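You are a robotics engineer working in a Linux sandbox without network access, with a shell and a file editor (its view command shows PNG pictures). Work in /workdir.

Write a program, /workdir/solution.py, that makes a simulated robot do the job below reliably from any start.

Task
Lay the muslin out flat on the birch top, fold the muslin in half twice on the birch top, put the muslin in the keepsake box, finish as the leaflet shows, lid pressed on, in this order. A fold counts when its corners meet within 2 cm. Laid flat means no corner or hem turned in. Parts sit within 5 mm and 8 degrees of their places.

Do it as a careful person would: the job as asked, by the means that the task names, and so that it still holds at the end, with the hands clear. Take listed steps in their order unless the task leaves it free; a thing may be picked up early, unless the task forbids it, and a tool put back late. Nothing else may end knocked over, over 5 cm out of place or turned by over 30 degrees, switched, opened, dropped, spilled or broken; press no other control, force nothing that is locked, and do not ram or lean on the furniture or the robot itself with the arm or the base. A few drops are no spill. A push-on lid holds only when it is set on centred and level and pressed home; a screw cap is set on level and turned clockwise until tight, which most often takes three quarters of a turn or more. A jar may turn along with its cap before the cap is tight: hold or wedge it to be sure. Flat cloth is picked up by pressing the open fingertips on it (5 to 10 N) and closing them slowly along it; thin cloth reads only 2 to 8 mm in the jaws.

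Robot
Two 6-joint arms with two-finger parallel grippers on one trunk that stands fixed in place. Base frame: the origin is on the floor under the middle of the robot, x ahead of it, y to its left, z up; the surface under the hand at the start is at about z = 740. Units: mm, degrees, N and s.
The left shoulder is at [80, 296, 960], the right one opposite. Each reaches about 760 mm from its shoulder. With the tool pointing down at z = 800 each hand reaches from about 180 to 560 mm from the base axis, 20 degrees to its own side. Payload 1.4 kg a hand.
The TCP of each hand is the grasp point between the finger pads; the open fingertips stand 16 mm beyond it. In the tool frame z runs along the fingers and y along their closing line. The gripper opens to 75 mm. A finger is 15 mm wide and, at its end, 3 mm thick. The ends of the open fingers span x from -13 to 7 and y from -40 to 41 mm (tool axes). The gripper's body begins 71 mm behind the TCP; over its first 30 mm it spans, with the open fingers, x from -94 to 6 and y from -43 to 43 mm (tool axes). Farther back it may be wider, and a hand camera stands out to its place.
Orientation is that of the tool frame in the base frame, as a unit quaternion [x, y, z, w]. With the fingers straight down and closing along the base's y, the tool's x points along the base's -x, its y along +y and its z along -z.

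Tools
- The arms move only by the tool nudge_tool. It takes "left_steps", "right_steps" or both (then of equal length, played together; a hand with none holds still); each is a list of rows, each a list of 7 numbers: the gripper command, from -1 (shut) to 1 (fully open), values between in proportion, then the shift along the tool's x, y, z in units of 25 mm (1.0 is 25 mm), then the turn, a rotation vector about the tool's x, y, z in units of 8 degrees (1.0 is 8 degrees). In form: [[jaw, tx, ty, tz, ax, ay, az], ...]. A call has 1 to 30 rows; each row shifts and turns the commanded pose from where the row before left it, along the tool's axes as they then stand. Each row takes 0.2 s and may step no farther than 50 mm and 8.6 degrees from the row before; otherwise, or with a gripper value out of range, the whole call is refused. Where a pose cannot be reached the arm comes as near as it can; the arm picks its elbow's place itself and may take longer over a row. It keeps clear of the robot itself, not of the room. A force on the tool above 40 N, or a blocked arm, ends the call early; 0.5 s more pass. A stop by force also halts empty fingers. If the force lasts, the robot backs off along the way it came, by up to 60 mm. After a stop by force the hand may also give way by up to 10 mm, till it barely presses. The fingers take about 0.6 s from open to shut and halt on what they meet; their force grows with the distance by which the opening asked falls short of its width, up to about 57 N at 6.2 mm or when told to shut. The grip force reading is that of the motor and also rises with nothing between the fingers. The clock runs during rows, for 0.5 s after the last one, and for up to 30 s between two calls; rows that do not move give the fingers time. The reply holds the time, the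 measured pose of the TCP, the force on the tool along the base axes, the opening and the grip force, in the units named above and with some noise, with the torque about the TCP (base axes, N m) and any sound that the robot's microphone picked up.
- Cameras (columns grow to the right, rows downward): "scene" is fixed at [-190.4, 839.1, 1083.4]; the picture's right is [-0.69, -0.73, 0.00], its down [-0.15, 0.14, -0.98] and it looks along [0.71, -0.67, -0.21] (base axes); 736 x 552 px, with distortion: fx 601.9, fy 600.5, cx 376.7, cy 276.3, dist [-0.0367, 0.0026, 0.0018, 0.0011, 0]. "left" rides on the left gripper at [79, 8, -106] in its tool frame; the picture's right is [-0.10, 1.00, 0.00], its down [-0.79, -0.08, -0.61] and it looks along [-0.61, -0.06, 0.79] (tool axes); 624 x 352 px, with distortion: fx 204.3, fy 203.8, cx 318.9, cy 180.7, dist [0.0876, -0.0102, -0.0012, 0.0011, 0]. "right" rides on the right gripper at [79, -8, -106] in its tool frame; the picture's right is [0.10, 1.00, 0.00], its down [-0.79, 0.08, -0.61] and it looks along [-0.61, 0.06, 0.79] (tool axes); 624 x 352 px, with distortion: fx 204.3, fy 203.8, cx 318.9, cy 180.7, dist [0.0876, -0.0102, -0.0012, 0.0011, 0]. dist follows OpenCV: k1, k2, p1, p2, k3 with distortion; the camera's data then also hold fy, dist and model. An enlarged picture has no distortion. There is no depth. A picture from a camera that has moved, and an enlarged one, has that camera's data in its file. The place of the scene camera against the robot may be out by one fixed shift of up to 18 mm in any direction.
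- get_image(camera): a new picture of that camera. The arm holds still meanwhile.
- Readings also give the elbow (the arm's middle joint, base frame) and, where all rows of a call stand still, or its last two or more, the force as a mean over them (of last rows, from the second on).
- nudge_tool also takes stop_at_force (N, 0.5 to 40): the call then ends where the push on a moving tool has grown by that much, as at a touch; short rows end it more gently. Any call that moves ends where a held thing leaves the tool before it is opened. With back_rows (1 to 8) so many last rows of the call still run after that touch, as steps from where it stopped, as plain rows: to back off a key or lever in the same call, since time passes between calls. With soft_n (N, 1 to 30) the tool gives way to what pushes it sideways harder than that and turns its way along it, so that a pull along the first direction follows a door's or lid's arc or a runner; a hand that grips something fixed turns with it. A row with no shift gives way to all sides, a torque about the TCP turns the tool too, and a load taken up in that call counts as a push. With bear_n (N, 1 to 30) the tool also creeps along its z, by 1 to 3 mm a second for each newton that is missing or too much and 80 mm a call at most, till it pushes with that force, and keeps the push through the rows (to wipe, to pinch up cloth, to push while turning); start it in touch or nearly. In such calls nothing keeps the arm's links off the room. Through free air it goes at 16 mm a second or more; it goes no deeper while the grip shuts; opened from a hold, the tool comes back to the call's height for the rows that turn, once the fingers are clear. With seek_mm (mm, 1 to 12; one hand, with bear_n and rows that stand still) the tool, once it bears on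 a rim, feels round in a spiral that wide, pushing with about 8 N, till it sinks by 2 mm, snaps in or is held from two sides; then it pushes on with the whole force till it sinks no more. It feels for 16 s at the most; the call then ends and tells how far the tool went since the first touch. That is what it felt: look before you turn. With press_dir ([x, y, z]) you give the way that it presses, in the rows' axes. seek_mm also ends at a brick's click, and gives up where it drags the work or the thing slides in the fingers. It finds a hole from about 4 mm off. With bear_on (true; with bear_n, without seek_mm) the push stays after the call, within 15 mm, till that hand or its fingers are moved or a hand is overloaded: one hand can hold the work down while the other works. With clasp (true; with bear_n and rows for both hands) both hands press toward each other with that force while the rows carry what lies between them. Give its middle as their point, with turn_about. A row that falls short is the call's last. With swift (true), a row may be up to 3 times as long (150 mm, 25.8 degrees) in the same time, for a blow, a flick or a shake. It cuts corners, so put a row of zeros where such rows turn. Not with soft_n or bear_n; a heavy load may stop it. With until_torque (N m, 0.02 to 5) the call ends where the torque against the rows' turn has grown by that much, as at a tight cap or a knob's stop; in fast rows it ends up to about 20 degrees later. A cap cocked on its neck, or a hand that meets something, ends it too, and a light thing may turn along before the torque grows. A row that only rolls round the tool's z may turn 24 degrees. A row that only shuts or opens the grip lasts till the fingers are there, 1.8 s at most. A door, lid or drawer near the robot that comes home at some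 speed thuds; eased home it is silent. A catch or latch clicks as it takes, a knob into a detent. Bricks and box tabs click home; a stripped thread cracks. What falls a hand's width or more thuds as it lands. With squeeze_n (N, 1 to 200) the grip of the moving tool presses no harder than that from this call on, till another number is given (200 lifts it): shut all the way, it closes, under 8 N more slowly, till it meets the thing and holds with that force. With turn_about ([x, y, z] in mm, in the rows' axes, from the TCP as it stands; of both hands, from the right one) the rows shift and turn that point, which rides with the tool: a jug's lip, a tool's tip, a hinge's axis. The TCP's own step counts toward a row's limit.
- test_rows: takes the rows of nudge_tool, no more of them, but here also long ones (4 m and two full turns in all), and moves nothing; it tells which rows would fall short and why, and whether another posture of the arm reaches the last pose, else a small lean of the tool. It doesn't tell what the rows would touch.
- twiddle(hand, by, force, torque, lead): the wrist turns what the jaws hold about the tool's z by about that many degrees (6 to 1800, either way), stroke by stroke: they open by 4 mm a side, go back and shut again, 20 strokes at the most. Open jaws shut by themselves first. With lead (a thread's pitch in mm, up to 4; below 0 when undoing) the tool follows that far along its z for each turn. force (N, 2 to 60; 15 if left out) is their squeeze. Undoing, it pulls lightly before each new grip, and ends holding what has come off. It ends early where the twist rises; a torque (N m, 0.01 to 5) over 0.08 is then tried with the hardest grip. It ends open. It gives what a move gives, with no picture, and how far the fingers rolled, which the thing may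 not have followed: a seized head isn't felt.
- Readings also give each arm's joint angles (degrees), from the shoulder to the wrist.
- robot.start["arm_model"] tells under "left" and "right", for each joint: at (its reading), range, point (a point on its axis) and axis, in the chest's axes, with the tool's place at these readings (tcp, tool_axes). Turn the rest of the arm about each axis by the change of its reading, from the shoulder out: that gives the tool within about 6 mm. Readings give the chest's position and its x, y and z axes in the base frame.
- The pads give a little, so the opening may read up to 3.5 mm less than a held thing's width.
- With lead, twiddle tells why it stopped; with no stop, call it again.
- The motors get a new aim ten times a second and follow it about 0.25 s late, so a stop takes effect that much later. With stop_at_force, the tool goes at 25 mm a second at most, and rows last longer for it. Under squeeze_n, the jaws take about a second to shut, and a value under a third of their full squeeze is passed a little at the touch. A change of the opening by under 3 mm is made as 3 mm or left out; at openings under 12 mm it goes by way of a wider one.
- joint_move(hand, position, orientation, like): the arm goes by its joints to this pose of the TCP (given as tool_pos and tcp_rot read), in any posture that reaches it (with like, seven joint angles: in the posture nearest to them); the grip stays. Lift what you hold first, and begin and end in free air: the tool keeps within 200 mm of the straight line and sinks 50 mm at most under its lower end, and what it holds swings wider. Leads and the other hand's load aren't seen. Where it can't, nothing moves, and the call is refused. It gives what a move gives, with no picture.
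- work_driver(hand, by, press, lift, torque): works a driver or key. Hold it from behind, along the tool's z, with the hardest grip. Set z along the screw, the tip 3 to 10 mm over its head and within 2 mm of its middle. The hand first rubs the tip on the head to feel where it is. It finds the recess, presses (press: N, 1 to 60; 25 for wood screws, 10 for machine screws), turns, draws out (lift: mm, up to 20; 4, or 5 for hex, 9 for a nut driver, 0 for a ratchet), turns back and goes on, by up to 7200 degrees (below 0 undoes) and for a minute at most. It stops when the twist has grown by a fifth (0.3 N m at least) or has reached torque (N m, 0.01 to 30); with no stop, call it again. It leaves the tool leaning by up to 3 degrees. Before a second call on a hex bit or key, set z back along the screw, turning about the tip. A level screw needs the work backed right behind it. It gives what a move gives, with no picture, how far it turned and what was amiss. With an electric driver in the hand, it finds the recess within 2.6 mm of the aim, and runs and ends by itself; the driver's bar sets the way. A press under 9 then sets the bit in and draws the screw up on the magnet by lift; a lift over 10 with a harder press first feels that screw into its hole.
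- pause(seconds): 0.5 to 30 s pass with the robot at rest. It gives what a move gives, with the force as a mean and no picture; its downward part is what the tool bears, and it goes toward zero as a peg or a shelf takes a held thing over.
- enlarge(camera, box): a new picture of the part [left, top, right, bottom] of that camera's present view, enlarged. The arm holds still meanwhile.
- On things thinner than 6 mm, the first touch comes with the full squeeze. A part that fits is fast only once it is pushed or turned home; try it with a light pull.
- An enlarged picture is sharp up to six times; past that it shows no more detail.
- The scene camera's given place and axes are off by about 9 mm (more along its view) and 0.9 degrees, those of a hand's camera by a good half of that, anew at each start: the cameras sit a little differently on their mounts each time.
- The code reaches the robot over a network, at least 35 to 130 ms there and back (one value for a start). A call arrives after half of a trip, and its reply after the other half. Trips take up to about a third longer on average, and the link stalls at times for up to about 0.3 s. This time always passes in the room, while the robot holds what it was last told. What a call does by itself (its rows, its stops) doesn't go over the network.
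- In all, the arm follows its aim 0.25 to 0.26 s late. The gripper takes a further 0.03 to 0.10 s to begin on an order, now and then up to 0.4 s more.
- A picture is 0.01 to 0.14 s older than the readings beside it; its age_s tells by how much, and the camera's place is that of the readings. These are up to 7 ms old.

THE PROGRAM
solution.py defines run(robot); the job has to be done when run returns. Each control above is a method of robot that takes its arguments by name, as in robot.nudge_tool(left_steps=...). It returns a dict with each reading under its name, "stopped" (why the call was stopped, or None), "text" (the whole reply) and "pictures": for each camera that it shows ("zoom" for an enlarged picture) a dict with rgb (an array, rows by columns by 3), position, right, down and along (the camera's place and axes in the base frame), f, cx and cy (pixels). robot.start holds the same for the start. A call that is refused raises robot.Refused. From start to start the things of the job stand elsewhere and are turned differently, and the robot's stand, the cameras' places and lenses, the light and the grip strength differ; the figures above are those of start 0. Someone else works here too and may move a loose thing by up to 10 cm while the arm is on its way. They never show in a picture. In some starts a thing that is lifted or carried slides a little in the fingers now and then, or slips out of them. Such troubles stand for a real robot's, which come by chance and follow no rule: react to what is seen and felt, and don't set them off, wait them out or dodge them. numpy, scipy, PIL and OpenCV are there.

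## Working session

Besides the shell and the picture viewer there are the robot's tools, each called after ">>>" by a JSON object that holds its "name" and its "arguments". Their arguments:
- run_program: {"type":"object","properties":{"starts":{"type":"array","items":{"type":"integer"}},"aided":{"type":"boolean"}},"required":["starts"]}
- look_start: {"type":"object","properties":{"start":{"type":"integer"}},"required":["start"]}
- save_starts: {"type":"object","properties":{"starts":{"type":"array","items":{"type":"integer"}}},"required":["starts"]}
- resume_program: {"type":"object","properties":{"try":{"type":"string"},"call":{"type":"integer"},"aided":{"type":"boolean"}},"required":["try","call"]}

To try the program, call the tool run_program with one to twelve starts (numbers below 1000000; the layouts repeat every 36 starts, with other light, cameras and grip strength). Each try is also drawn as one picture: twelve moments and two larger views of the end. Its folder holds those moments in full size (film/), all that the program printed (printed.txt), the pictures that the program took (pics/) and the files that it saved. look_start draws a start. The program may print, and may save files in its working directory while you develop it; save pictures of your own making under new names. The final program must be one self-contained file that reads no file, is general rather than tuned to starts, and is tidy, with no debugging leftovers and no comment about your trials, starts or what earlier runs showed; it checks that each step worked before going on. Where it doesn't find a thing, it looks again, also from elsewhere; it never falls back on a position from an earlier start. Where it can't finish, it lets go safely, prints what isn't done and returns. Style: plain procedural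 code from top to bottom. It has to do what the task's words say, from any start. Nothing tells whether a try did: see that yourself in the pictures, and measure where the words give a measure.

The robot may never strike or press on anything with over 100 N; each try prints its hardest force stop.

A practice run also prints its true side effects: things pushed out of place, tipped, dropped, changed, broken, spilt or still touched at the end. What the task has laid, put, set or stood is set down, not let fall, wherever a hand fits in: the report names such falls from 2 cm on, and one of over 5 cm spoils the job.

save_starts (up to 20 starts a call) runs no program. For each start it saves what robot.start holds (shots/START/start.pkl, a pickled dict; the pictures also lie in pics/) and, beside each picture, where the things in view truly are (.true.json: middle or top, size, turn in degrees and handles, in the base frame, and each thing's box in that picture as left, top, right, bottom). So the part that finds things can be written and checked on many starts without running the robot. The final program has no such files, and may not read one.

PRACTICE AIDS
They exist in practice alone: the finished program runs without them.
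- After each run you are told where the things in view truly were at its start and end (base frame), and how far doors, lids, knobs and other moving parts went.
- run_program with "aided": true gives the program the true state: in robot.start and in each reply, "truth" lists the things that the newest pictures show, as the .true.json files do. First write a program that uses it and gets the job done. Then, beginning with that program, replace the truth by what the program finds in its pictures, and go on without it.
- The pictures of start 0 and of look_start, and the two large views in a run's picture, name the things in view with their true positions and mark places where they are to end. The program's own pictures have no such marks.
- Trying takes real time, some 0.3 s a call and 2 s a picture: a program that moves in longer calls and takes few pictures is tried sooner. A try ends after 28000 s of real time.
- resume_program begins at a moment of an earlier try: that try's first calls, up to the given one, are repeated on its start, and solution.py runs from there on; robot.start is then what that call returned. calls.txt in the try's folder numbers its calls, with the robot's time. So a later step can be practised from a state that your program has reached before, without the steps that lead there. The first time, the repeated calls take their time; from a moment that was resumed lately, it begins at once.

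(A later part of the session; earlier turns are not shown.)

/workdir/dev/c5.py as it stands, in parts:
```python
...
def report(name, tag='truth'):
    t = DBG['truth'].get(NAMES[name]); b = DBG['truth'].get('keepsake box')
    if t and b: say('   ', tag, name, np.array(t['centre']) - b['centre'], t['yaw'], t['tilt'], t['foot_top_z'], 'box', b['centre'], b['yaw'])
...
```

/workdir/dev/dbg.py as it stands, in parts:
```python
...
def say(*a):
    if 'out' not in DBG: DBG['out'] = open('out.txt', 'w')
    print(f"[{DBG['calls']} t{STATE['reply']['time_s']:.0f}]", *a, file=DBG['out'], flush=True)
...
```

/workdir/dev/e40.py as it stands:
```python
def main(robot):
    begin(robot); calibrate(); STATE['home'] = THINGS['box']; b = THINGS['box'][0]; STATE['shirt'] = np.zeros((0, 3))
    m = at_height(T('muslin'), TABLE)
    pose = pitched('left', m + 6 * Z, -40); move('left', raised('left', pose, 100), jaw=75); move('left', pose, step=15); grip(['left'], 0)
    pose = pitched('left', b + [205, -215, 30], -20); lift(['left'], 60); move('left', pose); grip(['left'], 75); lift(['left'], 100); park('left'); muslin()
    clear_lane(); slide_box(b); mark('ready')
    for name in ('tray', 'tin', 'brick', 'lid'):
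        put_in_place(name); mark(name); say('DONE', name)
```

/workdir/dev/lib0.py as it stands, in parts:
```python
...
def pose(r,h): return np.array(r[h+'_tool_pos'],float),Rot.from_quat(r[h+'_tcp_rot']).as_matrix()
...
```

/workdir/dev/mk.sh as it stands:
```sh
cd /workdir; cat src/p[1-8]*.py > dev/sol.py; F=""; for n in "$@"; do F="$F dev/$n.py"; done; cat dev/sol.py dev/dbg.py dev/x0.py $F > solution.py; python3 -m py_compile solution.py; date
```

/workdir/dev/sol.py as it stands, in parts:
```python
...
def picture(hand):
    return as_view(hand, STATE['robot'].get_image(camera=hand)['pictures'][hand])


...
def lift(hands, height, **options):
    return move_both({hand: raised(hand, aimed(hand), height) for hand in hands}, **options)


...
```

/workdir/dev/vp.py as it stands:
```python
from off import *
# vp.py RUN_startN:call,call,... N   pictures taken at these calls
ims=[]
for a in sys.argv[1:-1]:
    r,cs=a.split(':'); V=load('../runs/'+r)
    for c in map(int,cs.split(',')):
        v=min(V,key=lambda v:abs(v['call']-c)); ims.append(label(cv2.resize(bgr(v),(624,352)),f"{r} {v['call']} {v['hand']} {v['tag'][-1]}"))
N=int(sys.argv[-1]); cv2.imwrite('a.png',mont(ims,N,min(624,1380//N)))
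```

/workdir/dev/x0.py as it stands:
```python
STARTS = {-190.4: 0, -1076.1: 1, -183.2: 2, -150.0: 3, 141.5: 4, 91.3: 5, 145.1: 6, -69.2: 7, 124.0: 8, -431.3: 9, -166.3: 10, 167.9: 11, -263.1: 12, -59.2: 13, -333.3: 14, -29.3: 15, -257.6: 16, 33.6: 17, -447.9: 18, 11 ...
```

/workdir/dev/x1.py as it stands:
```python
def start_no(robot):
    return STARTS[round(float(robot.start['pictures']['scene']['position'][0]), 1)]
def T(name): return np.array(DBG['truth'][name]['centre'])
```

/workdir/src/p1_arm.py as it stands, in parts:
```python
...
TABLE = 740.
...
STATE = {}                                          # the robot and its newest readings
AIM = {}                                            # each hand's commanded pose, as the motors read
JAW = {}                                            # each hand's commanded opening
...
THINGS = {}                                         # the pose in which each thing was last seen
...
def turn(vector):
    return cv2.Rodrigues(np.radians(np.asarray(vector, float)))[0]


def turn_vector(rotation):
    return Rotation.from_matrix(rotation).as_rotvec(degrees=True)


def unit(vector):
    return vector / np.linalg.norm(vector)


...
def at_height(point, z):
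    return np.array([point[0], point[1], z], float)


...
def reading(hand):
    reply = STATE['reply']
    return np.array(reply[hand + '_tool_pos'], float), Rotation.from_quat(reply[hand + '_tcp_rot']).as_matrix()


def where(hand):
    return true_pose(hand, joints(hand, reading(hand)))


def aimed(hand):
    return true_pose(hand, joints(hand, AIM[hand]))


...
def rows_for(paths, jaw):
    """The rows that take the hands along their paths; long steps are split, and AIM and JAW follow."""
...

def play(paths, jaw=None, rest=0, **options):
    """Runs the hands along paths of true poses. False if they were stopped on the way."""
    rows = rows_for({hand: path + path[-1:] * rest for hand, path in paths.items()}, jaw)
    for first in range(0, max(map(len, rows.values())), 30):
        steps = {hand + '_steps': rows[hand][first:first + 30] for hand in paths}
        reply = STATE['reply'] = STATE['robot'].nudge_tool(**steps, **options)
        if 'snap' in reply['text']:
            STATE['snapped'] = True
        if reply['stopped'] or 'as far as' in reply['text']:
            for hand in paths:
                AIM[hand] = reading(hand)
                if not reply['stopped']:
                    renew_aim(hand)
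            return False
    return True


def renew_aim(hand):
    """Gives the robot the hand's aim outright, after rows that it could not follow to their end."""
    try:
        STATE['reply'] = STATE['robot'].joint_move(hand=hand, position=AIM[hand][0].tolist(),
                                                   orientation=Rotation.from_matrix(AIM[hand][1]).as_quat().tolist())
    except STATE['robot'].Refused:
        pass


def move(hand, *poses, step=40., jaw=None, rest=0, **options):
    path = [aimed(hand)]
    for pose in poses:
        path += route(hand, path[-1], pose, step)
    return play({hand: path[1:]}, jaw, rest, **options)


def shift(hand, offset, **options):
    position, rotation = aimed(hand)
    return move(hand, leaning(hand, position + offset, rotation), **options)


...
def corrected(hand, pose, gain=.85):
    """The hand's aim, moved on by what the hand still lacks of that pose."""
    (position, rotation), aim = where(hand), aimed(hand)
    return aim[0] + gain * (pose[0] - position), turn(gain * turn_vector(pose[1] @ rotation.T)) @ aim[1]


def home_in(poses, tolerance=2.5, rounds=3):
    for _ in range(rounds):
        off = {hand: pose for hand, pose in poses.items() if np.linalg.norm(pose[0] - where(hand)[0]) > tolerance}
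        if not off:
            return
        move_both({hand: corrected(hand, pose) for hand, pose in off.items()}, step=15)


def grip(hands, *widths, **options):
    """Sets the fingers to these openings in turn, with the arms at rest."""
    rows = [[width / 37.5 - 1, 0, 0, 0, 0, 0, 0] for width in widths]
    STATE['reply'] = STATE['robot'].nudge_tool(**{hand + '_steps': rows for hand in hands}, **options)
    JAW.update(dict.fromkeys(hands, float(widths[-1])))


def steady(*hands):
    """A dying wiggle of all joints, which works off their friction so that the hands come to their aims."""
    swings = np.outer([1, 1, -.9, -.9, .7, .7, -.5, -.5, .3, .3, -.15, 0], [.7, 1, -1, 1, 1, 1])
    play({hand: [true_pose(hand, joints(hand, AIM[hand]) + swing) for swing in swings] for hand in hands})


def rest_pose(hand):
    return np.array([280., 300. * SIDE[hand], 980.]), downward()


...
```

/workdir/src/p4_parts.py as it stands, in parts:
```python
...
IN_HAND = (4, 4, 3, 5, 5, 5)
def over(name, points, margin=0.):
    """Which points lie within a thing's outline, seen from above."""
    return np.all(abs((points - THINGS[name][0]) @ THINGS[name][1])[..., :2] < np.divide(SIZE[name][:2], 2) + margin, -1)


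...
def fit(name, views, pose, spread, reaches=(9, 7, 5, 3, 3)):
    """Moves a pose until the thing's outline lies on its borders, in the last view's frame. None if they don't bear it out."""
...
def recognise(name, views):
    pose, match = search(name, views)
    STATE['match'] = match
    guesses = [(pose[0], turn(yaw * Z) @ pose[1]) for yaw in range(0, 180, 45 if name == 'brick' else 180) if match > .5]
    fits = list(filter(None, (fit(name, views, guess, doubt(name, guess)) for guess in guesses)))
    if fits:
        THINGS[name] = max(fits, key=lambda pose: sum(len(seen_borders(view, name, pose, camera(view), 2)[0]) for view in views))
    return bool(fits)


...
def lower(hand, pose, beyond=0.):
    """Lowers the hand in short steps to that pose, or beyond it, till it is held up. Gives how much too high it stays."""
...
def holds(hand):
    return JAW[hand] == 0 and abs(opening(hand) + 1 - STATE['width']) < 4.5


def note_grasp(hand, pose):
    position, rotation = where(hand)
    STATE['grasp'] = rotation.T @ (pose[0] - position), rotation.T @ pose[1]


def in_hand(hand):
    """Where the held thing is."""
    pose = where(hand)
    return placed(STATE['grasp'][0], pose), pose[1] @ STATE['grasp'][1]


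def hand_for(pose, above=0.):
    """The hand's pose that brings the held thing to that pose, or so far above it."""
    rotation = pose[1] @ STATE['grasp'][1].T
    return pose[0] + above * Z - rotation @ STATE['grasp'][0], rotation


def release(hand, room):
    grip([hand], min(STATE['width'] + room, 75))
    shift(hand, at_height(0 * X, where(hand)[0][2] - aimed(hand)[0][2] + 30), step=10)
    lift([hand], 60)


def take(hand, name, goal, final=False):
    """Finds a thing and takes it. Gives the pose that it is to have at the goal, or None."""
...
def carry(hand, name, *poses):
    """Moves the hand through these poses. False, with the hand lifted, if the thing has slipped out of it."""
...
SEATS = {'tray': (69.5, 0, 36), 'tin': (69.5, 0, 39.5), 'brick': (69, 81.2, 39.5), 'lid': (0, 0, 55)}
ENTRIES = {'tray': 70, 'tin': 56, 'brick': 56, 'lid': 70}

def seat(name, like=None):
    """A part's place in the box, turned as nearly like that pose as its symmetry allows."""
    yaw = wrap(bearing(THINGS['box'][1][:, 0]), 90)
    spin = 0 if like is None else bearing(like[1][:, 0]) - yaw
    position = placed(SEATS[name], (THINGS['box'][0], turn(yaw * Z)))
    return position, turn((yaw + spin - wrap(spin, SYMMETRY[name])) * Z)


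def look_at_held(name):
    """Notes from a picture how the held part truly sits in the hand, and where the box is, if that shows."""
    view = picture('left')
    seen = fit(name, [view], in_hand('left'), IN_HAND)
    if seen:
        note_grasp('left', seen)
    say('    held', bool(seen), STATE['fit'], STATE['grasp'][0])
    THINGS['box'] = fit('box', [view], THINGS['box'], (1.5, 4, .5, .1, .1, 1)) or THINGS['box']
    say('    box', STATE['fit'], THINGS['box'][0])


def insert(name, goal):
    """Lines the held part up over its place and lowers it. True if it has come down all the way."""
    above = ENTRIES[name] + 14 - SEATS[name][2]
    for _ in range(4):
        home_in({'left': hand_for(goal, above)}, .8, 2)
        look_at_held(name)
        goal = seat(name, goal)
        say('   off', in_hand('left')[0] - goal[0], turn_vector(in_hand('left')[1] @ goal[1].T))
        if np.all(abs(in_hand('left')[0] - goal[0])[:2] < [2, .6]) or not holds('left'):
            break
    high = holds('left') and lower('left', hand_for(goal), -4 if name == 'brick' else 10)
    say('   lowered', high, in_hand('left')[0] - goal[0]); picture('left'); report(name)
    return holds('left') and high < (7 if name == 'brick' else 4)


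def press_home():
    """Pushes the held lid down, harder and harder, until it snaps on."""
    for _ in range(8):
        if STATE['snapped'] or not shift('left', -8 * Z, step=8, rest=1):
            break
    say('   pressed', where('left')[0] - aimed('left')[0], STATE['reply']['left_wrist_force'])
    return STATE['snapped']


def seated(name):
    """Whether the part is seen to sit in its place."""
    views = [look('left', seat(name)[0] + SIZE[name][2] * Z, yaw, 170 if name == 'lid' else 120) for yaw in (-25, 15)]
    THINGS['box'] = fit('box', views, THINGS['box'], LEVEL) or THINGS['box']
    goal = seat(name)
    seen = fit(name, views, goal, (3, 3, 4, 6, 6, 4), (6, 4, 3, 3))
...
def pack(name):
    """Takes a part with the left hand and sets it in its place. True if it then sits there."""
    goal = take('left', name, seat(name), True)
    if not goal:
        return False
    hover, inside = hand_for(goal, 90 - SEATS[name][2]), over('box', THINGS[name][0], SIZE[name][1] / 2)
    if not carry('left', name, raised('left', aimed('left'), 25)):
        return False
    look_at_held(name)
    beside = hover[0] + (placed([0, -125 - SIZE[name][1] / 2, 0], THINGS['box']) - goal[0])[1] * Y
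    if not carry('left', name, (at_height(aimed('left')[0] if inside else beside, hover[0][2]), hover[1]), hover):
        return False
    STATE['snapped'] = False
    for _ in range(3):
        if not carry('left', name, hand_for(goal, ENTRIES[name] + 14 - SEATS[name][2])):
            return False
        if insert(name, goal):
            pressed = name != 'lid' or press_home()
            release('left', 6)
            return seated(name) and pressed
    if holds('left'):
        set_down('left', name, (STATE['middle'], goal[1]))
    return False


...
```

```bash
cd /workdir && python3 - <<'E'
p='src/p1_arm.py'; s=open(p).read()
a=s.index("def play(paths"); b=s.index("def renew_aim")
s=s[:a]+'''def send(rows, **options):
    """Has the hands run their rows, and listens for the lid. False if they were stopped on the way."""
    reply = STATE['reply'] = STATE['robot'].nudge_tool(**{hand + '_steps': rows[hand] for hand in rows}, **options)
    STATE['snapped'] = 'pop' not in reply['text'] and ('snap' in reply['text'] or STATE.get('snapped'))
    if not reply['stopped'] and 'as far as' not in reply['text']:
        return True
    for hand in rows:
        AIM[hand] = reading(hand)
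        if not reply['stopped']:
            renew_aim(hand)
    return False


def play(paths, jaw=None, rest=0, **options):
    """Runs the hands along paths of true poses. False if they were stopped on the way."""
    rows = rows_for({hand: path + path[-1:] * rest for hand, path in paths.items()}, jaw)
    return all(send({hand: rows[hand][first:first + 30] for hand in rows}, **options)
               for first in range(0, max(map(len, rows.values())), 30))


'''+s[b:]
a=s.index("def grip(hands"); b=s.index("def steady")
s=s[:a]+'''def grip(hands, width):
    """Sets the fingers to that opening, with the arms at rest."""
    JAW.update(dict.fromkeys(hands, float(width)))
    send({hand: [[width / 37.5 - 1, 0, 0, 0, 0, 0, 0]] for hand in hands})


'''+s[b:]
a=s.index("def steady"); b=s.index("def rest_pose")
s=s[:a]+s[b:]
open(p,'w').write(s)

p='src/p4_parts.py'; s=open(p).read()
s=s.replace('''def release(hand, room):
    grip([hand], min(STATE['width'] + room, 75))
    shift(hand, at_height(0 * X, where(hand)[0][2] - aimed(hand)[0][2] + 30), step=10)
''','''def release(hand, room):
    """Stops pressing, opens the fingers by that much beyond the thing's width, and lifts them off it."""
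    if aimed(hand)[0][2] < where(hand)[0][2] - 4:
        move(hand, where(hand), step=12)
    grip([hand], min(STATE['width'] + room, 75))
    lift([hand], 30, step=10)
''')
s=s.replace('''    guesses = [(pose[0], turn(yaw * Z) @ pose[1]) for yaw in range(0, 180, 45 if name == 'brick' else 180) if match > .5]
''','''    guesses = [(pose[0], turn(yaw * Z) @ pose[1]) for yaw in range(0, 180, 45 if name == 'brick' else 180) if match > .5]
    if name != 'box' and name in THINGS and over('box', THINGS[name][0]):
        guesses.append(THINGS[name])
''')
a=s.index("def look_at_held"); b=s.index("def press_home")
s=s[:a]+'''def look_at_held(name):
    """Notes from a picture how the held part truly sits in the hand. Gives that view."""
    view = picture('left')
    seen = fit(name, [view], in_hand('left'), IN_HAND)
    if seen:
        note_grasp('left', seen)
    say('    held', bool(seen), STATE['fit'], STATE['grasp'][0])
    return view


def insert(name, goal):
    """Lines the held part up over its place and lowers it. True if it has come down all the way."""
    for _ in range(4):
        home_in({'left': hand_for(goal, HOVER[name])}, .8, 2)
        THINGS['box'] = fit('box', [look_at_held(name)], THINGS['box'], (1.5, 4, .5, .1, .1, 1)) or THINGS['box']
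        goal = seat(name, goal)
        say('   off', in_hand('left')[0] - goal[0], turn_vector(in_hand('left')[1] @ goal[1].T), 'box', STATE['fit'], THINGS['box'][0])
        if np.all(abs(in_hand('left')[0] - goal[0])[:2] < [2, .6]) or not holds('left'):
            break
    short = 4 * (name == 'brick')                   # the fingers don't fit into the brick's compartment
    high = holds('left') and lower('left', hand_for(goal, short), 0 if short else 10)
    say('   lowered', high, in_hand('left')[0] - goal[0]); picture('left'); report(name)
    return holds('left') and -7 < high < 3.5


def hook_lid(goal):
    """Lowers the tilted lid's near right corner past the box's, draws it against the box, and levels it there."""
    def hand_at(across, height, tilt):
        return hand_for((goal[0] + [across, across, height], turn(tilt * unit(X - Y)) @ goal[1]))

    move('left', hand_at(-6, 42, 5))
    home_in({'left': hand_at(-6, 42, 5)}, 2, 2)
    look_at_held('lid')
    lower('left', hand_at(-6, 19, 5))
    say('   hook', in_hand('left')[0] - goal[0], turn_vector(in_hand('left')[1] @ goal[1].T)); picture('left'); report('lid')
    for way in ((-2, 19, 5), (2, 19, 5), (5, 19, 5), (6, 16, 4), (7, 13, 2.5), (8, 10, 1), (9, 7, 0), (9, 4, 0)):
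        move('left', corrected('left', hand_at(*way)), step=8)
        say('    way', way, in_hand('left')[0] - goal[0], turn_vector(in_hand('left')[1] @ goal[1].T))
    high = holds('left') and lower('left', (at_height(where('left')[0], hand_at(0, 0, 0)[0][2]), hand_at(0, 0, 0)[1]), 10)
    say('   lowered', high, in_hand('left')[0] - goal[0]); picture('left'); report('lid')
    THINGS['box'] = at_height(in_hand('left')[0], TABLE), THINGS['box'][1]
    return holds('left') and high < 2


'''+s[b:]
s=s.replace("ENTRIES = {'tray': 70, 'tin': 56, 'brick': 56, 'lid': 70}","HOVER = {'tray': 48, 'tin': 30, 'brick': 30, 'lid': 42}")
s=s.replace("hover, inside = hand_for(goal, 90 - SEATS[name][2]),","hover, inside = hand_for(goal, 97 - SEATS[name][2]),")
s=s.replace('''        if not carry('left', name, hand_for(goal, ENTRIES[name] + 14 - SEATS[name][2])):
            return False
        if insert(name, goal):
            pressed = name != 'lid' or press_home()
            release('left', 6)
            return seated(name) and pressed
''','''        if not carry('left', name, hand_for(goal, HOVER[name])):
            return False
        if hook_lid(goal) and press_home() if name == 'lid' else insert(name, goal):
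            release('left', 6)
            return seated(name) and (name != 'lid' or STATE['snapped'])
''')
s=s.replace('''    STATE['snapped'] = False
    for _ in range(3):
        if not carry''','''    for _ in range(3):
        if not carry''')
open(p,'w').write(s)
E
grep -n "steady\|grip(" src/*.py dev/x1.py dev/e40.py dev/x0.py | cut -c1-140; grep -h "box (" runs/072_start{23,8}/out.txt | head -12
```

```text
src/p1_arm.py:272:def grip(hands, width):
src/p3_cloth.py:209:            grip(near, width)
src/p3_cloth.py:215:        grip(near, 0)
src/p3_cloth.py:219:    grip(poses, 60)
src/p3_cloth.py:226:    grip(hands, 30)
src/p3_cloth.py:481:    grip(['left'], 30)
src/p4_parts.py:209:    grip([hand], min(STATE['width'] + room, 75))
src/p4_parts.py:228:        grip([hand], 0)
src/p5_job.py:17:            grip(['left'], 0)
src/p5_job.py:23:            grip(['left'], 30)
dev/e40.py:4:    pose = pitched('left', m + 6 * Z, -40); move('left', raised('left', pose, 100), jaw=75); move('left', pose, step=15); grip(
dev/e40.py:5:    pose = pitched('left', b + [205, -215, 30], -20); lift(['left'], 60); move('left', pose); grip(['left'], 75); lift(['left']
[223 t246]     box ([33], [33], 0.07) [377.6 320.7 740.5]
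[229 t254]     box ([25], [25], -0.02) [377.6 320.6 740.5]
[232 t256]     box ([26], [27], -0.1) [377.6 320.1 740.4]
[235 t257]     box ([24], [24], -0.19) [377.6 319.7 740.1]
[238 t259]     box ([24], [25], -0.04) [377.6 319.6 740.1]
[324 t344]     box ([37], [37], 0.11) [377.7 320.7 740.5]
[330 t351]     box ([60], [61], -0.24) [375.2 320.6 740.3]
[417 t438]     box ([57], [57], 0.29) [377.9 321.5 740.9]
[423 t446]     box ([48], [48], -0.37) [376.4 321.9 740.3]
[426 t448]     box ([45], [45], -0.25) [376.3 321.6 740. ]
[516 t532]     box ([26], [41], 0.13) [378.9 323.7 740.5]
[522 t539]     box ([1], [1], -0.03) [378.9 323.7 740.5]
```

```bash
cd /workdir && bash dev/mk.sh x1 c5 e40
```

```text
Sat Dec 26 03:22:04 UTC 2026
```

>>> {"name": "run_program", "arguments": {"starts": [7,15,14,24,3,34], "aided": true}}

```text
start 7: the program ran to its end; ended at 571 s after 545 calls; force stops 0; side effects: none; picture: runs/073_start7/film.png
truly, at the start (base frame, mm): muslin middle [476.0, -52.0, 760.0], its own corners [[388.0, -30.0, 741.0], [432.0, -102.0, 741.0], [533.0, -80.0, 741.0], [506.0, 37.0, 740.0]], 22% lying open; birch top top [536.0, -105.0, 740.0], turned -90.0 degrees; keepsake box inside top [375.0, 215.0, 744.0], turned -90.0 degrees; little tray middle [584.0, -333.0, 756.0], turned -93.0 degrees; tooth tin middle [572.0, -475.0, 758.0], turned -93.0 degrees; toy brick middle [423.0, -502.0, 756.0], turned 139.0 degrees; keepsake lid middle [383.0, -271.0, 769.0], turned 11.0 degrees; keepsake box middle [375.0, 215.0, 775.0], turned -90.0 degrees; lid board middle [456.0, -358.0, 743.0], turned -93.0 degrees
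truly, at the end (base frame, mm): muslin middle [577.0, -7.0, 757.0], its own corners [[473.0, 32.0, 741.0], [548.0, -64.0, 741.0], [652.0, -43.0, 741.0], [611.0, 88.0, 741.0]], 26% lying open; birch top top [536.0, -105.0, 740.0], turned -90.0 degrees; keepsake lid middle [390.0, 226.0, 818.0], turned 0.0 degrees; keepsake box middle [390.0, 226.0, 775.0], turned -90.0 degrees; lid board middle [456.0, -358.0, 743.0], turned -93.0 degrees

start 15: the program ran to its end; ended at 518 s after 524 calls; force stops 0; side effects: none; picture: runs/073_start15/film.png
truly, at the start (base frame, mm): muslin middle [418.0, 49.0, 760.0], its own corners [[330.0, 61.0, 746.0], [362.0, 12.0, 741.0], [499.0, -8.0, 741.0], [436.0, 132.0, 741.0]], 24% lying open; birch top top [486.0, -5.0, 740.0], turned -90.0 degrees; keepsake box inside top [325.0, 315.0, 744.0], turned -90.0 degrees; little tray middle [532.0, -231.0, 756.0], turned 86.0 degrees; tooth tin middle [491.0, -408.0, 758.0], turned -28.0 degrees; toy brick middle [400.0, -401.0, 758.0], turned -76.0 degrees; keepsake lid middle [344.0, -251.0, 769.0], turned -87.0 degrees; room light switch middle [250.0, -483.0, 1150.0], slid to -0.0 (shut 0.0, open 4.0); keepsake box middle [325.0, 315.0, 775.0], turned -90.0 degrees; lid board middle [393.0, -274.0, 743.0], turned -87.0 degrees; pink baby t-shirt middle [691.0, 88.0, 770.0], its own corners (two of the hem, then the upper outer ends) [[631.0, 52.0, 742.0], [672.0, 73.0, 741.0], [767.0, 38.0, 744.0], [648.0, 179.0, 741.0]], the middle of its top edge [766.0, 132.0, 749.0], 24% lying open; leaflet middle [696.0, -280.0, 873.0], turned -91.0 degrees
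truly, at the end (base frame, mm): muslin middle [510.0, 95.0, 758.0], its own corners [[421.0, 103.0, 742.0], [468.0, 19.0, 742.0], [604.0, 45.0, 741.0], [465.0, 156.0, 746.0]], 26% lying open; birch top top [486.0, -5.0, 740.0], turned -90.0 degrees; keepsake lid middle [337.0, 330.0, 818.0], turned -90.0 degrees; keepsake box middle [337.0, 330.0, 775.0], turned -90.0 degrees; room light switch middle [250.0, -483.0, 1150.0], slid to -0.0 (shut 0.0, open 4.0); lid board middle [393.0, -274.0, 743.0], turned -87.0 degrees; leaflet middle [696.0, -280.0, 873.0], turned -91.0 degrees
truly, parts that move: room light switch slides from 0 (shut) to 4 (open) mm: -0 at the start, -0 to -0 on the way, -0 at the end; pink kit box lid turns from 90 (shut) to 0 (open) degrees: -0 at the start, -0 to -0 on the way, -0 at the end; pink kit box lid flap turns from 90 (shut) to 0 (open) degrees: 0 at the start, 0 to 0 on the way, 0 at the end

start 14: the program ran to its end; ended at 296 s after 282 calls; force stops 0; side effects: none; picture: runs/073_start14/film.png
truly, at the start (base frame, mm): muslin middle [432.0, 45.0, 758.0], its own corners [[356.0, 81.0, 746.0], [382.0, 9.0, 741.0], [479.0, -39.0, 741.0], [472.0, 141.0, 741.0]], 22% lying open; birch top top [536.0, -5.0, 740.0], turned -90.0 degrees; keepsake box inside top [375.0, 315.0, 744.0], turned -90.0 degrees; little tray middle [569.0, -147.0, 756.0], turned -75.0 degrees; tooth tin middle [608.0, -354.0, 758.0], turned 148.0 degrees; toy brick middle [514.0, -395.0, 758.0], turned -2.0 degrees; keepsake lid middle [403.0, -262.0, 769.0], turned -82.0 degrees; keepsake box middle [375.0, 315.0, 775.0], turned -90.0 degrees; lid board middle [454.0, -280.0, 743.0], turned -82.0 degrees
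truly, at the end (base frame, mm): muslin middle [569.0, 76.0, 758.0], its own corners [[479.0, 131.0, 741.0], [567.0, 4.0, 741.0], [655.0, 58.0, 741.0], [586.0, 169.0, 741.0]], 26% lying open; birch top top [536.0, -5.0, 740.0], turned -90.0 degrees; keepsake box inside top [376.0, 317.0, 744.0], turned -90.0 degrees; little tray middle [446.0, 318.0, 786.0], turned -90.0 degrees; tooth tin middle [608.0, -354.0, 758.0], turned 148.0 degrees; toy brick middle [515.0, -395.0, 758.0], turned -2.0 degrees; keepsake lid middle [314.0, -243.0, 768.0], turned -90.0 degrees; keepsake box middle [376.0, 317.0, 775.0], turned -90.0 degrees; room light switch middle [300.0, -483.0, 1150.0], slid to -0.0 (shut 0.0, open 4.0); lid board middle [454.0, -280.0, 743.0], turned -82.0 degrees
truly, parts that move: room light switch slides from 0 (shut) to 4 (open) mm: -0 at the start, -0 to -0 on the way, -0 at the end
EXC RuntimeError: the tin lies out of reach

start 24: the program ran to its end; ended at 565 s after 557 calls; force stops 0; side effects: none; picture: runs/073_start24/film.png
truly, at the start (base frame, mm): muslin middle [409.0, -50.0, 759.0], its own corners [[326.0, 11.0, 745.0], [357.0, -77.0, 742.0], [435.0, -159.0, 741.0], [426.0, 24.0, 740.0]], 24% lying open; keepsake box inside top [375.0, 215.0, 744.0], turned -90.0 degrees; little tray middle [568.0, -363.0, 756.0], turned -98.0 degrees; tooth tin middle [547.0, -517.0, 758.0], turned -102.0 degrees; toy brick middle [487.0, -509.0, 758.0], turned 159.0 degrees; keepsake lid middle [394.0, -347.0, 769.0], turned -98.0 degrees; room light switch middle [300.0, -583.0, 1150.0], slid to -0.0 (shut 0.0, open 4.0); keepsake box middle [375.0, 215.0, 775.0], turned -90.0 degrees; lid board middle [438.0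, -378.0, 743.0], turned -98.0 degrees
truly, at the end (base frame, mm): muslin middle [582.0, -7.0, 753.0], its own corners [[485.0, 60.0, 741.0], [551.0, -35.0, 741.0], [631.0, -101.0, 741.0], [568.0, 74.0, 741.0]], 27% lying open; birch top top [536.0, -105.0, 740.0], turned -90.0 degrees; keepsake lid middle [385.0, 228.0, 818.0], turned -89.0 degrees; keepsake box middle [385.0, 228.0, 775.0], turned -90.0 degrees; lid board middle [438.0, -378.0, 743.0], turned -98.0 degrees; room light switch middle [300.0, -583.0, 1150.0], slid to -0.0 (shut 0.0, open 4.0)
truly, parts that move: room light switch slides from 0 (shut) to 4 (open) mm: -0 at the start, -0 to -0 on the way, -0 at the end

start 3: the program ran to its end; ended at 578 s after 554 calls; force stops 0; side effects: none; picture: runs/073_start3/film.png
truly, at the start (base frame, mm): muslin middle [482.0, 32.0, 761.0], its own corners [[398.0, 53.0, 746.0], [441.0, -11.0, 741.0], [567.0, 3.0, 741.0], [490.0, 116.0, 741.0]], 23% lying open; birch top top [536.0, -5.0, 740.0], turned -90.0 degrees; keepsake box inside top [375.0, 315.0, 744.0], turned -90.0 degrees; little tray middle [563.0, -213.0, 756.0], turned -88.0 degrees; tooth tin middle [542.0, -375.0, 758.0], turned -169.0 degrees; toy brick middle [612.0, -378.0, 755.0], turned 0.0 degrees; keepsake lid middle [381.0, -191.0, 769.0], turned -14.0 degrees; room light switch middle [300.0, -483.0, 1150.0], slid to -0.0 (shut 0.0, open 4.0); keepsake box middle [375.0, 315.0, 775.0], turned -90.0 degrees; lid board middle [438.0, -248.0, 743.0], turned -88.0 degrees
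truly, at the end (base frame, mm): muslin middle [581.0, 91.0, 756.0], its own corners [[490.0, 77.0, 741.0], [537.0, 10.0, 741.0], [657.0, 53.0, 762.0], [542.0, 186.0, 741.0]], 25% lying open; birch top top [536.0, -5.0, 740.0], turned -90.0 degrees; keepsake lid middle [386.0, 330.0, 818.0], turned 2.0 degrees; keepsake box middle [386.0, 330.0, 775.0], turned -88.0 degrees; lid board middle [438.0, -248.0, 743.0], turned -88.0 degrees
truly, parts that move: room light switch slides from 0 (shut) to 4 (open) mm: -0 at the start, -0 to -0 on the way, -0 at the end; pink kit box left lid wing turns from 90 (shut) to 0 (open) degrees: 0 at the start, 0 to 0 on the way, 0 at the end; pink kit box lid turns from 90 (shut) to 0 (open) degrees: -0 at the start, -0 to -0 on the way, -0 at the end; pink kit box lid flap turns from 90 (shut) to 0 (open) degrees: 0 at the start, 0 to 0 on the way, 0 at the end

start 34: the program ran to its end; ended at 587 s after 565 calls; force stops 0; side effects: none; picture: runs/073_start34/film.png
truly, at the start (base frame, mm): muslin middle [390.0, 26.0, 761.0], its own corners [[302.0, 54.0, 744.0], [347.0, -12.0, 741.0], [471.0, -22.0, 742.0], [399.0, 136.0, 741.0]], 24% lying open; birch top top [436.0, -5.0, 740.0], turned -90.0 degrees; keepsake box inside top [275.0, 315.0, 744.0], turned -90.0 degrees; little tray middle [492.0, -262.0, 756.0], turned -91.0 degrees; tooth tin middle [492.0, -417.0, 758.0], turned -119.0 degrees; toy brick middle [387.0, -440.0, 756.0], turned -176.0 degrees; keepsake lid middle [321.0, -204.0, 769.0], turned 84.0 degrees; room light switch middle [200.0, -483.0, 1150.0], slid to -0.0 (shut 0.0, open 4.0); lid board middle [366.0, -292.0, 743.0], turned -91.0 degrees; keepsake box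 middle [275.0, 315.0, 775.0], turned -90.0 degrees; leaflet middle [649.0, -275.0, 873.0], turned -90.0 degrees; pink baby t-shirt middle [641.0, 88.0, 770.0], its own corners (two of the hem, then the upper outer ends) [[581.0, 52.0, 742.0], [622.0, 73.0, 741.0], [717.0, 38.0, 744.0], [598.0, 179.0, 741.0]], the middle of its top edge [716.0, 132.0, 749.0], 24% lying open
truly, at the end (base frame, mm): muslin middle [493.0, 99.0, 757.0], its own corners [[407.0, 107.0, 747.0], [436.0, 17.0, 747.0], [566.0, 67.0, 754.0], [431.0, 141.0, 746.0]], 22% lying open; birch top top [436.0, -5.0, 740.0], turned -90.0 degrees; keepsake lid middle [283.0, 329.0, 818.0], turned 91.0 degrees; keepsake box middle [283.0, 329.0, 775.0], turned -89.0 degrees; lid board middle [366.0, -292.0, 743.0], turned -91.0 degrees; room light switch middle [200.0, -483.0, 1150.0], slid to -0.0 (shut 0.0, open 4.0); leaflet middle [649.0, -275.0, 873.0], turned -90.0 degrees; leaflet middle [649.0, 470.0, 873.0], turned -90.0 degrees
truly, parts that move: room light switch slides from 0 (shut) to 4 (open) mm: -0 at the start, -0 to -0 on the way, -0 at the end
```

```bash
cd /workdir && cat > dev/rs.sh <<'E'
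for d in /workdir/runs/$1_start*; do echo == $d; grep -h '!!\|PACKED\|False\|pressed\|Error' $d/out.txt | grep -v 'recognise\|held' | cut -c1-130; grep -h 'lowered' $d/out.txt | awk '{printf "%.1f ", $4}'; echo; done
E
bash dev/rs.sh 073; awk '/DONE brick/{f=1} f' runs/073_start7/out.txt | grep -v 'File\|  plan\|recognise box' | cut -c1-150 | head -30
```

```text
== /workdir/runs/073_start14
[279 t294]     PACKED tray [70.  1. 11.] -90.0 0 [776.0, 796.0] box [376.0, 317.0, 775.0] -90.0
    raise RuntimeError(f'the {name} lies out of reach')
RuntimeError: the tin lies out of reach
6.3 5.2 -1.9 
== /workdir/runs/073_start15
[236 t246]     PACKED tray [69.  0. 11.] 90.0 0 [776.0, 796.0] box [327.0, 319.0, 775.0] -90.0
[325 t332]     PACKED tin [68.  0. 17.] -7.0 0 [780.0, 805.0] box [327.0, 319.0, 775.0] -90.0
[412 t416]     PACKED brick [68. 81. 17.] -89.0 0 [780.0, 804.0] box [327.0, 320.0, 775.0] -90.0
[510 t504]   !! nudge_tool ['heard: snap'] ['hook_lid', 'lower', 'move', '<genexpr>', 'send'] ('left', array([  5.2,  14.7, 124.6,
[515 t508]    pressed [ 3.8 -1.5 23.7] [1.6, -1.2, 19.4]
[523 t516]     PACKED lid [ 0.  0. 43.] -90.0 0 [794.0, 841.0] box [337.0, 330.0, 775.0] -90.0
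-3.3 -1.9 -0.7 -5.6 
== /workdir/runs/073_start24
[270 t281]     PACKED tray [70.  1. 11.] -90.0 0 [776.0, 796.0] box [376.0, 218.0, 775.0] -90.0
[277 t289]   take right tin False 66.8 [-7.   0.1 23. ]
[361 t373]     PACKED tin [70.  1. 17.] -86.0 0 [780.0, 805.0] box [376.0, 218.0, 775.0] -90.0
[450 t464]     PACKED brick [67. 81. 17.] -89.0 0 [780.0, 804.0] box [376.0, 219.0, 775.0] -89.0
[543 t551]   !! nudge_tool ['heard: snap'] ['hook_lid', 'lower', 'move', '<genexpr>', 'send'] ('left', array([-10.4,  31. , 101.7,
[548 t555]    pressed [ 4.3 -2.2 24. ] [3.4, -1.7, 11.6]
[556 t563]     PACKED lid [ 0.  0. 43.] -89.0 0 [794.0, 841.0] box [385.0, 228.0, 775.0] -90.0
28.2 6.5 -1.3 0.3 -1.4 -2.4 
== /workdir/runs/073_start3
[73 t100]   set_down -> False ['right', 'lid']
[254 t281]     PACKED tray [70.  0. 11.] -89.0 0 [776.0, 796.0] box [374.0, 318.0, 775.0] -89.0
[352 t379]     PACKED tin [68.  1. 17.] -154.0 0 [780.0, 805.0] box [374.0, 318.0, 775.0] -89.0
[447 t476]     PACKED brick [68. 81. 17.] 92.0 0 [780.0, 804.0] box [376.0, 321.0, 775.0] -89.0
[540 t564]   !! nudge_tool ['heard: snap'] ['hook_lid', 'lower', 'move', '<genexpr>', 'send'] ('left', array([  5.3,  28. , 106.2,
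[545 t568]    pressed [ 1.1  2.  27. ] [-2.6, 0.6, 15.8]
[553 t577]     PACKED lid [ 0.  0. 43.] 2.0 0 [794.0, 841.0] box [386.0, 330.0, 775.0] -88.0
-1.9 -1.9 0.7 -3.0 
== /workdir/runs/073_start34
[228 t250]     PACKED tray [70.  0. 11.] -90.0 0 [776.0, 796.0] box [272.0, 318.0, 775.0] -89.0
[318 t340]     PACKED tin [69.  2. 17.] -118.0 0 [780.0, 805.0] box [272.0, 318.0, 775.0] -89.0
[402 t428]     PACKED brick [66. 81. 17.] -89.0 0 [780.0, 804.0] box [273.0, 320.0, 775.0] -89.0
[425 t450]   set_down -> False ['right', 'lid']
[497 t523]   pack -> False ['lid']
[551 t573]   !! nudge_tool ['heard: snap'] ['hook_lid', 'lower', 'move', '<genexpr>', 'send'] ('left', array([  8.2,   9.3, 132.9,
[556 t577]    pressed [10.9 -0.3 24.9] [0.1, 0.1, 25.5]
[564 t586]     PACKED lid [ 0.  0. 43.] 91.0 0 [794.0, 841.0] box [283.0, 329.0, 775.0] -89.0
-1.0 -0.6 0.9 -2.8 
== /workdir/runs/073_start7
[79 t107]   set_down -> False ['right', 'lid']
[262 t288]     PACKED tray [70.  0. 11.] -90.0 0 [776.0, 796.0] box [379.0, 215.0, 775.0] -90.0
[350 t379]     PACKED tin [70.  0. 17.] -64.0 0 [780.0, 805.0] box [379.0, 215.0, 775.0] -90.0
[439 t470]     PACKED brick [68. 81. 17.] 90.0 0 [780.0, 804.0] box [380.0, 218.0, 775.0] -90.0
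[536 t560]   !! nudge_tool ['heard: snap'] ['press_home', 'shift', 'move', '<genexpr>', 'send'] ('left', array([-10.7,  32.5, 102.
[536 t561]    pressed [ 0.9 -0.3 23.4] [0.7, 0.6, 12.6]
[544 t570]     PACKED lid [ 0.  0. 43.] 0.0 0 [794.0, 841.0] box [390.0, 226.0, 775.0] -90.0
-1.6 0.1 0.0 -1.9 
[440 t472] DONE brick
[444 t476]   recognise lid True 0.82 ([141, 141], [146, 142], 0.19) err [-2.  -2.  -1.7] yaw -0.2 tilt 1/0
[459 t489]   take right lid True 26.5 [ 0.  -0.5 42. ]
[478 t509]   set_down -> True ['right', 'lid']
[487 t520]   recognise lid True 0.87 ([126, 130], [127, 132], -0.13) err [-1.5 -0.1  2.4] yaw 0.1 tilt 1/0
[501 t532]   take left lid True 26.5 [-0.1  0.2 43.1]
[503 t534]     held True ([42], [42], 0.0) [ 0.4 -0.2 43.1]
[509 t540]     held True ([56], [56], -0.01) [ 1.4 -0.8 43.4]
[518 t548]    hook [-6.6 -6.1 19.4] [ 3.5 -3.5  0. ]
[519 t548]     truth lid [-8. -8. 65.] 0.0 5 [803.0, 876.0] box [380.0, 218.0, 775.0] -90.0
[520 t549]     way (-2, 19, 5) [-6.5 -2.4 16.7] [ 3.8 -3.   0.4]
[521 t550]     way (2, 19, 5) [-0.2  1.6 16.9] [ 3.6 -3.4  0.4]
[522 t550]     way (5, 19, 5) [ 2.2  3.1 17.1] [ 3.4 -3.3  0. ]
[523 t551]     way (6, 16, 4) [ 4.3  5.9 16.8] [ 3.  -2.9  0.1]
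[524 t552]     way (7, 13, 2.5) [ 5.3  6.6 13.6] [ 1.9 -1.6 -0.1]
[525 t553]     way (8, 10, 1) [6.6 7.3 9.8] [ 1.  -0.5  0.1]
[526 t554]     way (9, 7, 0) [9.1 8.8 8.8] [-0.1 -0.1  0.1]
[527 t555]     way (9, 4, 0) [9.  8.9 7.7] [-0.1  0.1  0.1]
[534 t560]    lowered -1.880235149640157 [ 9.9  9.  -1.9]
[535 t560]     truth lid [ 1.  1. 44.] 0.0 0 [795.0, 843.0] box [389.0, 225.0, 775.0] -90.0
[536 t560]   !! nudge_tool ['heard: snap'] ['press_home', 'shift', 'move', '<genexpr>', 'send'] ('left', array([-10.7,  32.5, 102.3,  44.8,   1.3,  -9
[536 t561]    pressed [ 0.9 -0.3 23.4] [0.7, 0.6, 12.6]
[544 t570]    seated? ([122, 116], [124, 119], -0.14) (array([ 1.8,  0.3, -3. ]), array([0.1, 0.5, 0. ]))
[544 t570]     PACKED lid [ 0.  0. 43.] 0.0 0 [794.0, 841.0] box [390.0, 226.0, 775.0] -90.0
[544 t570]   pack -> True ['lid']
[545 t571] MARK lid
[545 t571] DONE lid
[545 t571] end; real 455
```

```bash
cd /workdir && grep -h -B1 'truth tray' runs/07[123]_start*/out.txt | grep -v '^--' | cut -c11-100 | paste - - | awk '{ $1=$1; print}' | cut -c1-130; for s in 3:58:82 34:404:500; do IFS=: read n a b <<< "$s"; awk -v a=$a -v b=$b '{c=substr($1,2)+0; if (c>=a && c<=b) print}' runs/073_start$n/out.txt | grep -v plan | cut -c1-150; done; tail -22 runs/073_start14/out.txt | head -3 | cut -c1-160
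```

```text
lowered 6.336996015062937 [-3.3 -1. 6.3] truth tray [66. 0. 19.] -90.0 1 [784.0, 805.0] box [378.0, 318.0, 775.0] -90.0
lowered -1.7330657471302402 [ 0.5 1. -1.7] truth tray [71. 1. 11.] -90.0 0 [776.0, 796.0] box [378.0, 318.0, 775.0] -90.0
lowered -1.7741172256880873 [ 1. 0.4 -1.7] truth tray [72. 1. 11.] 90.0 0 [776.0, 796.0] box [375.0, 317.0, 775.0] -90.0
lowered -2.3812339541171923 [ 0.1 -0.5 -2.4] truth tray [69. 2. 10.] -89.0 0 [775.0, 795.0] box [276.0, 320.0, 775.0] -89.0
lowered -1.3454766889144594 [ 0.1 0.1 -1.4] truth tray [69. 2. 11.] -90.0 0 [776.0, 796.0] box [275.0, 316.0, 775.0] -90.0
lowered -2.1841605760869243 [ 3.4 0.2 -2.1] truth tray [73. 0. 11.] -90.0 0 [776.0, 796.0] box [379.0, 318.0, 775.0] -90.0
lowered -1.8827700777934524 [-0.3 0.1 -1.9] truth tray [70. 1. 11.] -91.0 0 [776.0, 796.0] box [378.0, 217.0, 775.0] -90.0
lowered -2.4031046868900603 [-0.4 -0.4 -2.4] truth tray [71. 1. 11.] -91.0 0 [776.0, 796.0] box [378.0, 219.0, 775.0] -90.0
lowered -1.631221598432603 [ 1.2 0.6 -1.6] truth tray [72. 2. 11.] 90.0 1 [776.0, 796.0] box [376.0, 317.0, 775.0] -90.0
lowered -1.4595751626446827 [-0.8 0. -1.5] truth tray [70. 0. 11.] -90.0 0 [776.0, 796.0] box [378.0, 318.0, 775.0] -90.0
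lowered -2.6557367613742144 [-0.1 1. -2.7] truth tray [71. 2. 11.] 90.0 0 [776.0, 796.0] box [376.0, 318.0, 775.0] -90.0
lowered -1.4347024244077602 [ 0.5 0.3 -1.4] truth tray [70. 0. 11.] -90.0 0 [776.0, 796.0] box [277.0, 319.0, 775.0] -90.0
lowered -1.545232791685521 [ 0.6 0.8 -1.5] truth tray [71. 0. 11.] -90.0 0 [776.0, 796.0] box [273.0, 317.0, 775.0] -90.0
lowered -1.3148185648836943 [ 1. 0.9 -1.3] truth tray [73. 0. 11.] -90.0 0 [776.0, 796.0] box [377.0, 318.0, 775.0] -90.0
lowered -2.084847117416416 [ 0.3 0.6 -2.1] truth tray [71. 1. 11.] -90.0 0 [776.0, 796.0] box [377.0, 217.0, 775.0] -89.0
lowered -1.713749154809193 [ 0.7 0.2 -1.7] truth tray [71. 2. 11.] -89.0 0 [776.0, 796.0] box [378.0, 217.0, 775.0] -90.0
lowered -1.0341278536795926 [ 0.4 0.2 -1. ] truth tray [72. 0. 11.] 90.0 1 [776.0, 796.0] box [376.0, 318.0, 775.0] -90.0
lowered 6.301568056832934 [-0.2 0.1 6.3] truth tray [67. 1. 19.] -90.0 0 [784.0, 804.0] box [379.0, 317.0, 775.0] -90.0
lowered 5.2116815828939025 [ 1.3 -1.1 5.2] truth tray [68. 0. 18.] -90.0 1 [782.0, 804.0] box [379.0, 317.0, 775.0] -90.0
lowered -1.924856158170087 [-0.5 0.4 -1.9] truth tray [70. 1. 11.] -90.0 0 [776.0, 796.0] box [376.0, 317.0, 775.0] -90.0
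lowered -3.3165533816240895 [ 0.8 -0.1 -3.3] truth tray [69. 0. 11.] 90.0 0 [776.0, 796.0] box [327.0, 319.0, 775.0] -90.0
lowered 28.21995408439966 [ 0.4 2.2 28.2] truth tray [69. 3. 41.] -90.0 2 [803.0, 829.0] box [376.0, 218.0, 775.0] -90.0
lowered 6.509088653259369 [-1.3 -0.5 6.5] truth tray [68. 1. 18.] -90.0 1 [783.0, 804.0] box [376.0, 218.0, 775.0] -90.0
lowered -1.3067468152081574 [ 0.2 -0.1 -1.3] truth tray [70. 1. 11.] -90.0 0 [776.0, 796.0] box [376.0, 218.0, 775.0] -90.0
lowered -1.8566776701153458 [ 0.2 0. -1.8] truth tray [70. 0. 11.] -89.0 0 [776.0, 796.0] box [374.0, 318.0, 775.0] -89.0
lowered -1.0199294095568803 [-0.2 0.5 -1. ] truth tray [70. 0. 11.] -90.0 0 [776.0, 796.0] box [272.0, 318.0, 775.0] -89.0
lowered -1.6099542805068268 [ 0.4 0.1 -1.6] truth tray [70. -1. 11.] -90.0 0 [776.0, 796.0] box [379.0, 215.0, 775.0] -90.0
[69 t95]   take right lid True 26.7 [-2.8  0.3 43.8]
[73 t100]   set_down -> False ['right', 'lid']
[77 t104]   recognise lid True 0.95 ([139, 133], [143, 135], 0.18) err [-1.8 -1.8 -1. ] yaw 0.5 tilt 1/0
[407 t433]   recognise lid True 0.83 ([82, 123], [98, 135], -0.09) err [ 6.8 -2.1 -4.1] yaw 1.6 tilt 3/2
[421 t446]   take right lid True 26.7 [-2.1 -0.1 41.8]
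[422 t446]   !! nudge_tool ['stopped in row 2 (right hand): the held thing left the tool; the commanded pose is now the measured one'] ['set_down', 'c
[425 t450]   set_down -> False ['right', 'lid']
[429 t455]   recognise lid True 0.82 ([87, 107], [97, 133], -0.11) err [ 6.6 -1.6 -3.4] yaw 0.5 tilt 3/2
[443 t468]   take right lid True 26.7 [ 0.4 -0.9 42.6]
[468 t492]   set_down -> True ['right', 'lid']
[473 t498]   recognise box True 0.7 ([131, 129], [136, 146], -0.18) err [-2.   0.8  0.2] yaw 0.5 tilt 0/0
[477 t504]   recognise lid True 0.87 ([115, 133], [115, 134], -0.25) err [-1.9  0.6  1.6] yaw -0.0 tilt 0/0
[491 t516]   take left lid True 26.7 [ 0.3 -0.6 42.6]
[493 t518]     held True ([68], [69], -0.0) [ 1.5 -0.9 43. ]
[494 t518]   !! nudge_tool ['stopped in row 6 (left hand): the held thing left the tool; the commanded pose is now the measured one'] ['pack', 'carry'
[497 t523]   pack -> False ['lid']
    try: main(Proxy(robot))
         ~~~~^^^^^^^^^^^^^^
  File "solution.py", line 1550, in main
```

```bash
cd /workdir && grep -h 'left the tool' runs/07[123]_start*/out.txt | cut -c1-50,118-300; grep -c 'left the tool' runs/07[123]_start*/out.txt | grep -v ':0'; grep -h 'recognise tin\|recognise brick' runs/073_start14/out.txt | cut -c1-150; cd dev; python3 vp.py 073_start34:407,409,427,493 073_start14:281,283 2
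```

```text
[213 t242]   !! nudge_tool ['stopped in row 1 (lefe measured one'] ['put_in_place', 'g', 'pack', 'carry', 'move'] ('left', array([-26.4,  48.3,  64.5,  66.3,   0.1, -27.4]), array([34. , 58.9,  0. , 63. , 58.3, 89.9, 34.6]))
[582 t585]   !! nudge_tool ['stopped in row 5 (lefe measured one'] ['put_in_place', 'g', 'pack', 'carry', 'move'] ('left', array([-31.5,  33.4,  85.1,  60.2,   0.1, -33.8]), array([33.5, 36.6,  0. , 83.9, 58.3, 90. , 36.3]))
[610 t614]   !! nudge_tool ['stopped in row 5 (lefe measured one'] ['put_in_place', 'g', 'pack', 'carry', 'move'] ('left', array([-31.2,  33.1,  85.8,  60.3,   0.1, -33.6]), array([31.3, 34.1,  0. , 85.8, 60. , 90. , 33.8]))
[422 t446]   !! nudge_tool ['stopped in row 2 (righe measured one'] ['set_down', 'carry', 'move', '<genexpr>', 'send'] ('right', array([ 17.6,   8.1, 133.5,  37.7,  -0.3, -15.5]), array([ 17.6,   8.7,   0. , 134.1,  37.3,  90. , -15.
[494 t518]   !! nudge_tool ['stopped in row 6 (lefe measured one'] ['pack', 'carry', 'move', '<genexpr>', 'send'] ('left', array([-38.1,  15.8, 109.6,  53.5,   3.7, -42. ]), array([ 37.9,  16.6,   0. , 109.5,  52.5,  86.3,  42.6]))
[76 t102]   !! nudge_tool ['stopped in row 1 (righe measured one'] ['set_down', 'carry', 'move', '<genexpr>', 'send'] ('right', array([ -9.5,  13.4, 125.1,  38.8,  -2.1,  -9.4]), array([  5.1,  26.7,   0. , 107.4,  43.9,  87.9,  -5.8
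runs/071_start35/out.txt:1
runs/072_start35/out.txt:2
runs/073_start34/out.txt:2
runs/073_start7/out.txt:1
[48 t72]   recognise tin False 0.66 ([0, 22], [0, 52], 0.08) 
[52 t77]   recognise tin False 0.56 ([0, 29], [0, 43], 0.32) 
[56 t82]   recognise tin True 0.58 ([0, 55], [0, 59], 0.46) err [-150.   777.9   -1.5] yaw 2.0 tilt 13/0
[60 t87]   recognise brick True 1.0 ([32, 30], [68, 64], -0.13) err [-2.3 -4.5 -2.6] yaw 0.2 tilt 1/0
[282 t295]   recognise tin True 0.53 ([0, 0], [0, 0], 0.0) err [ 17.1 764.   -2.3] yaw 2.0 tilt 5/0
```

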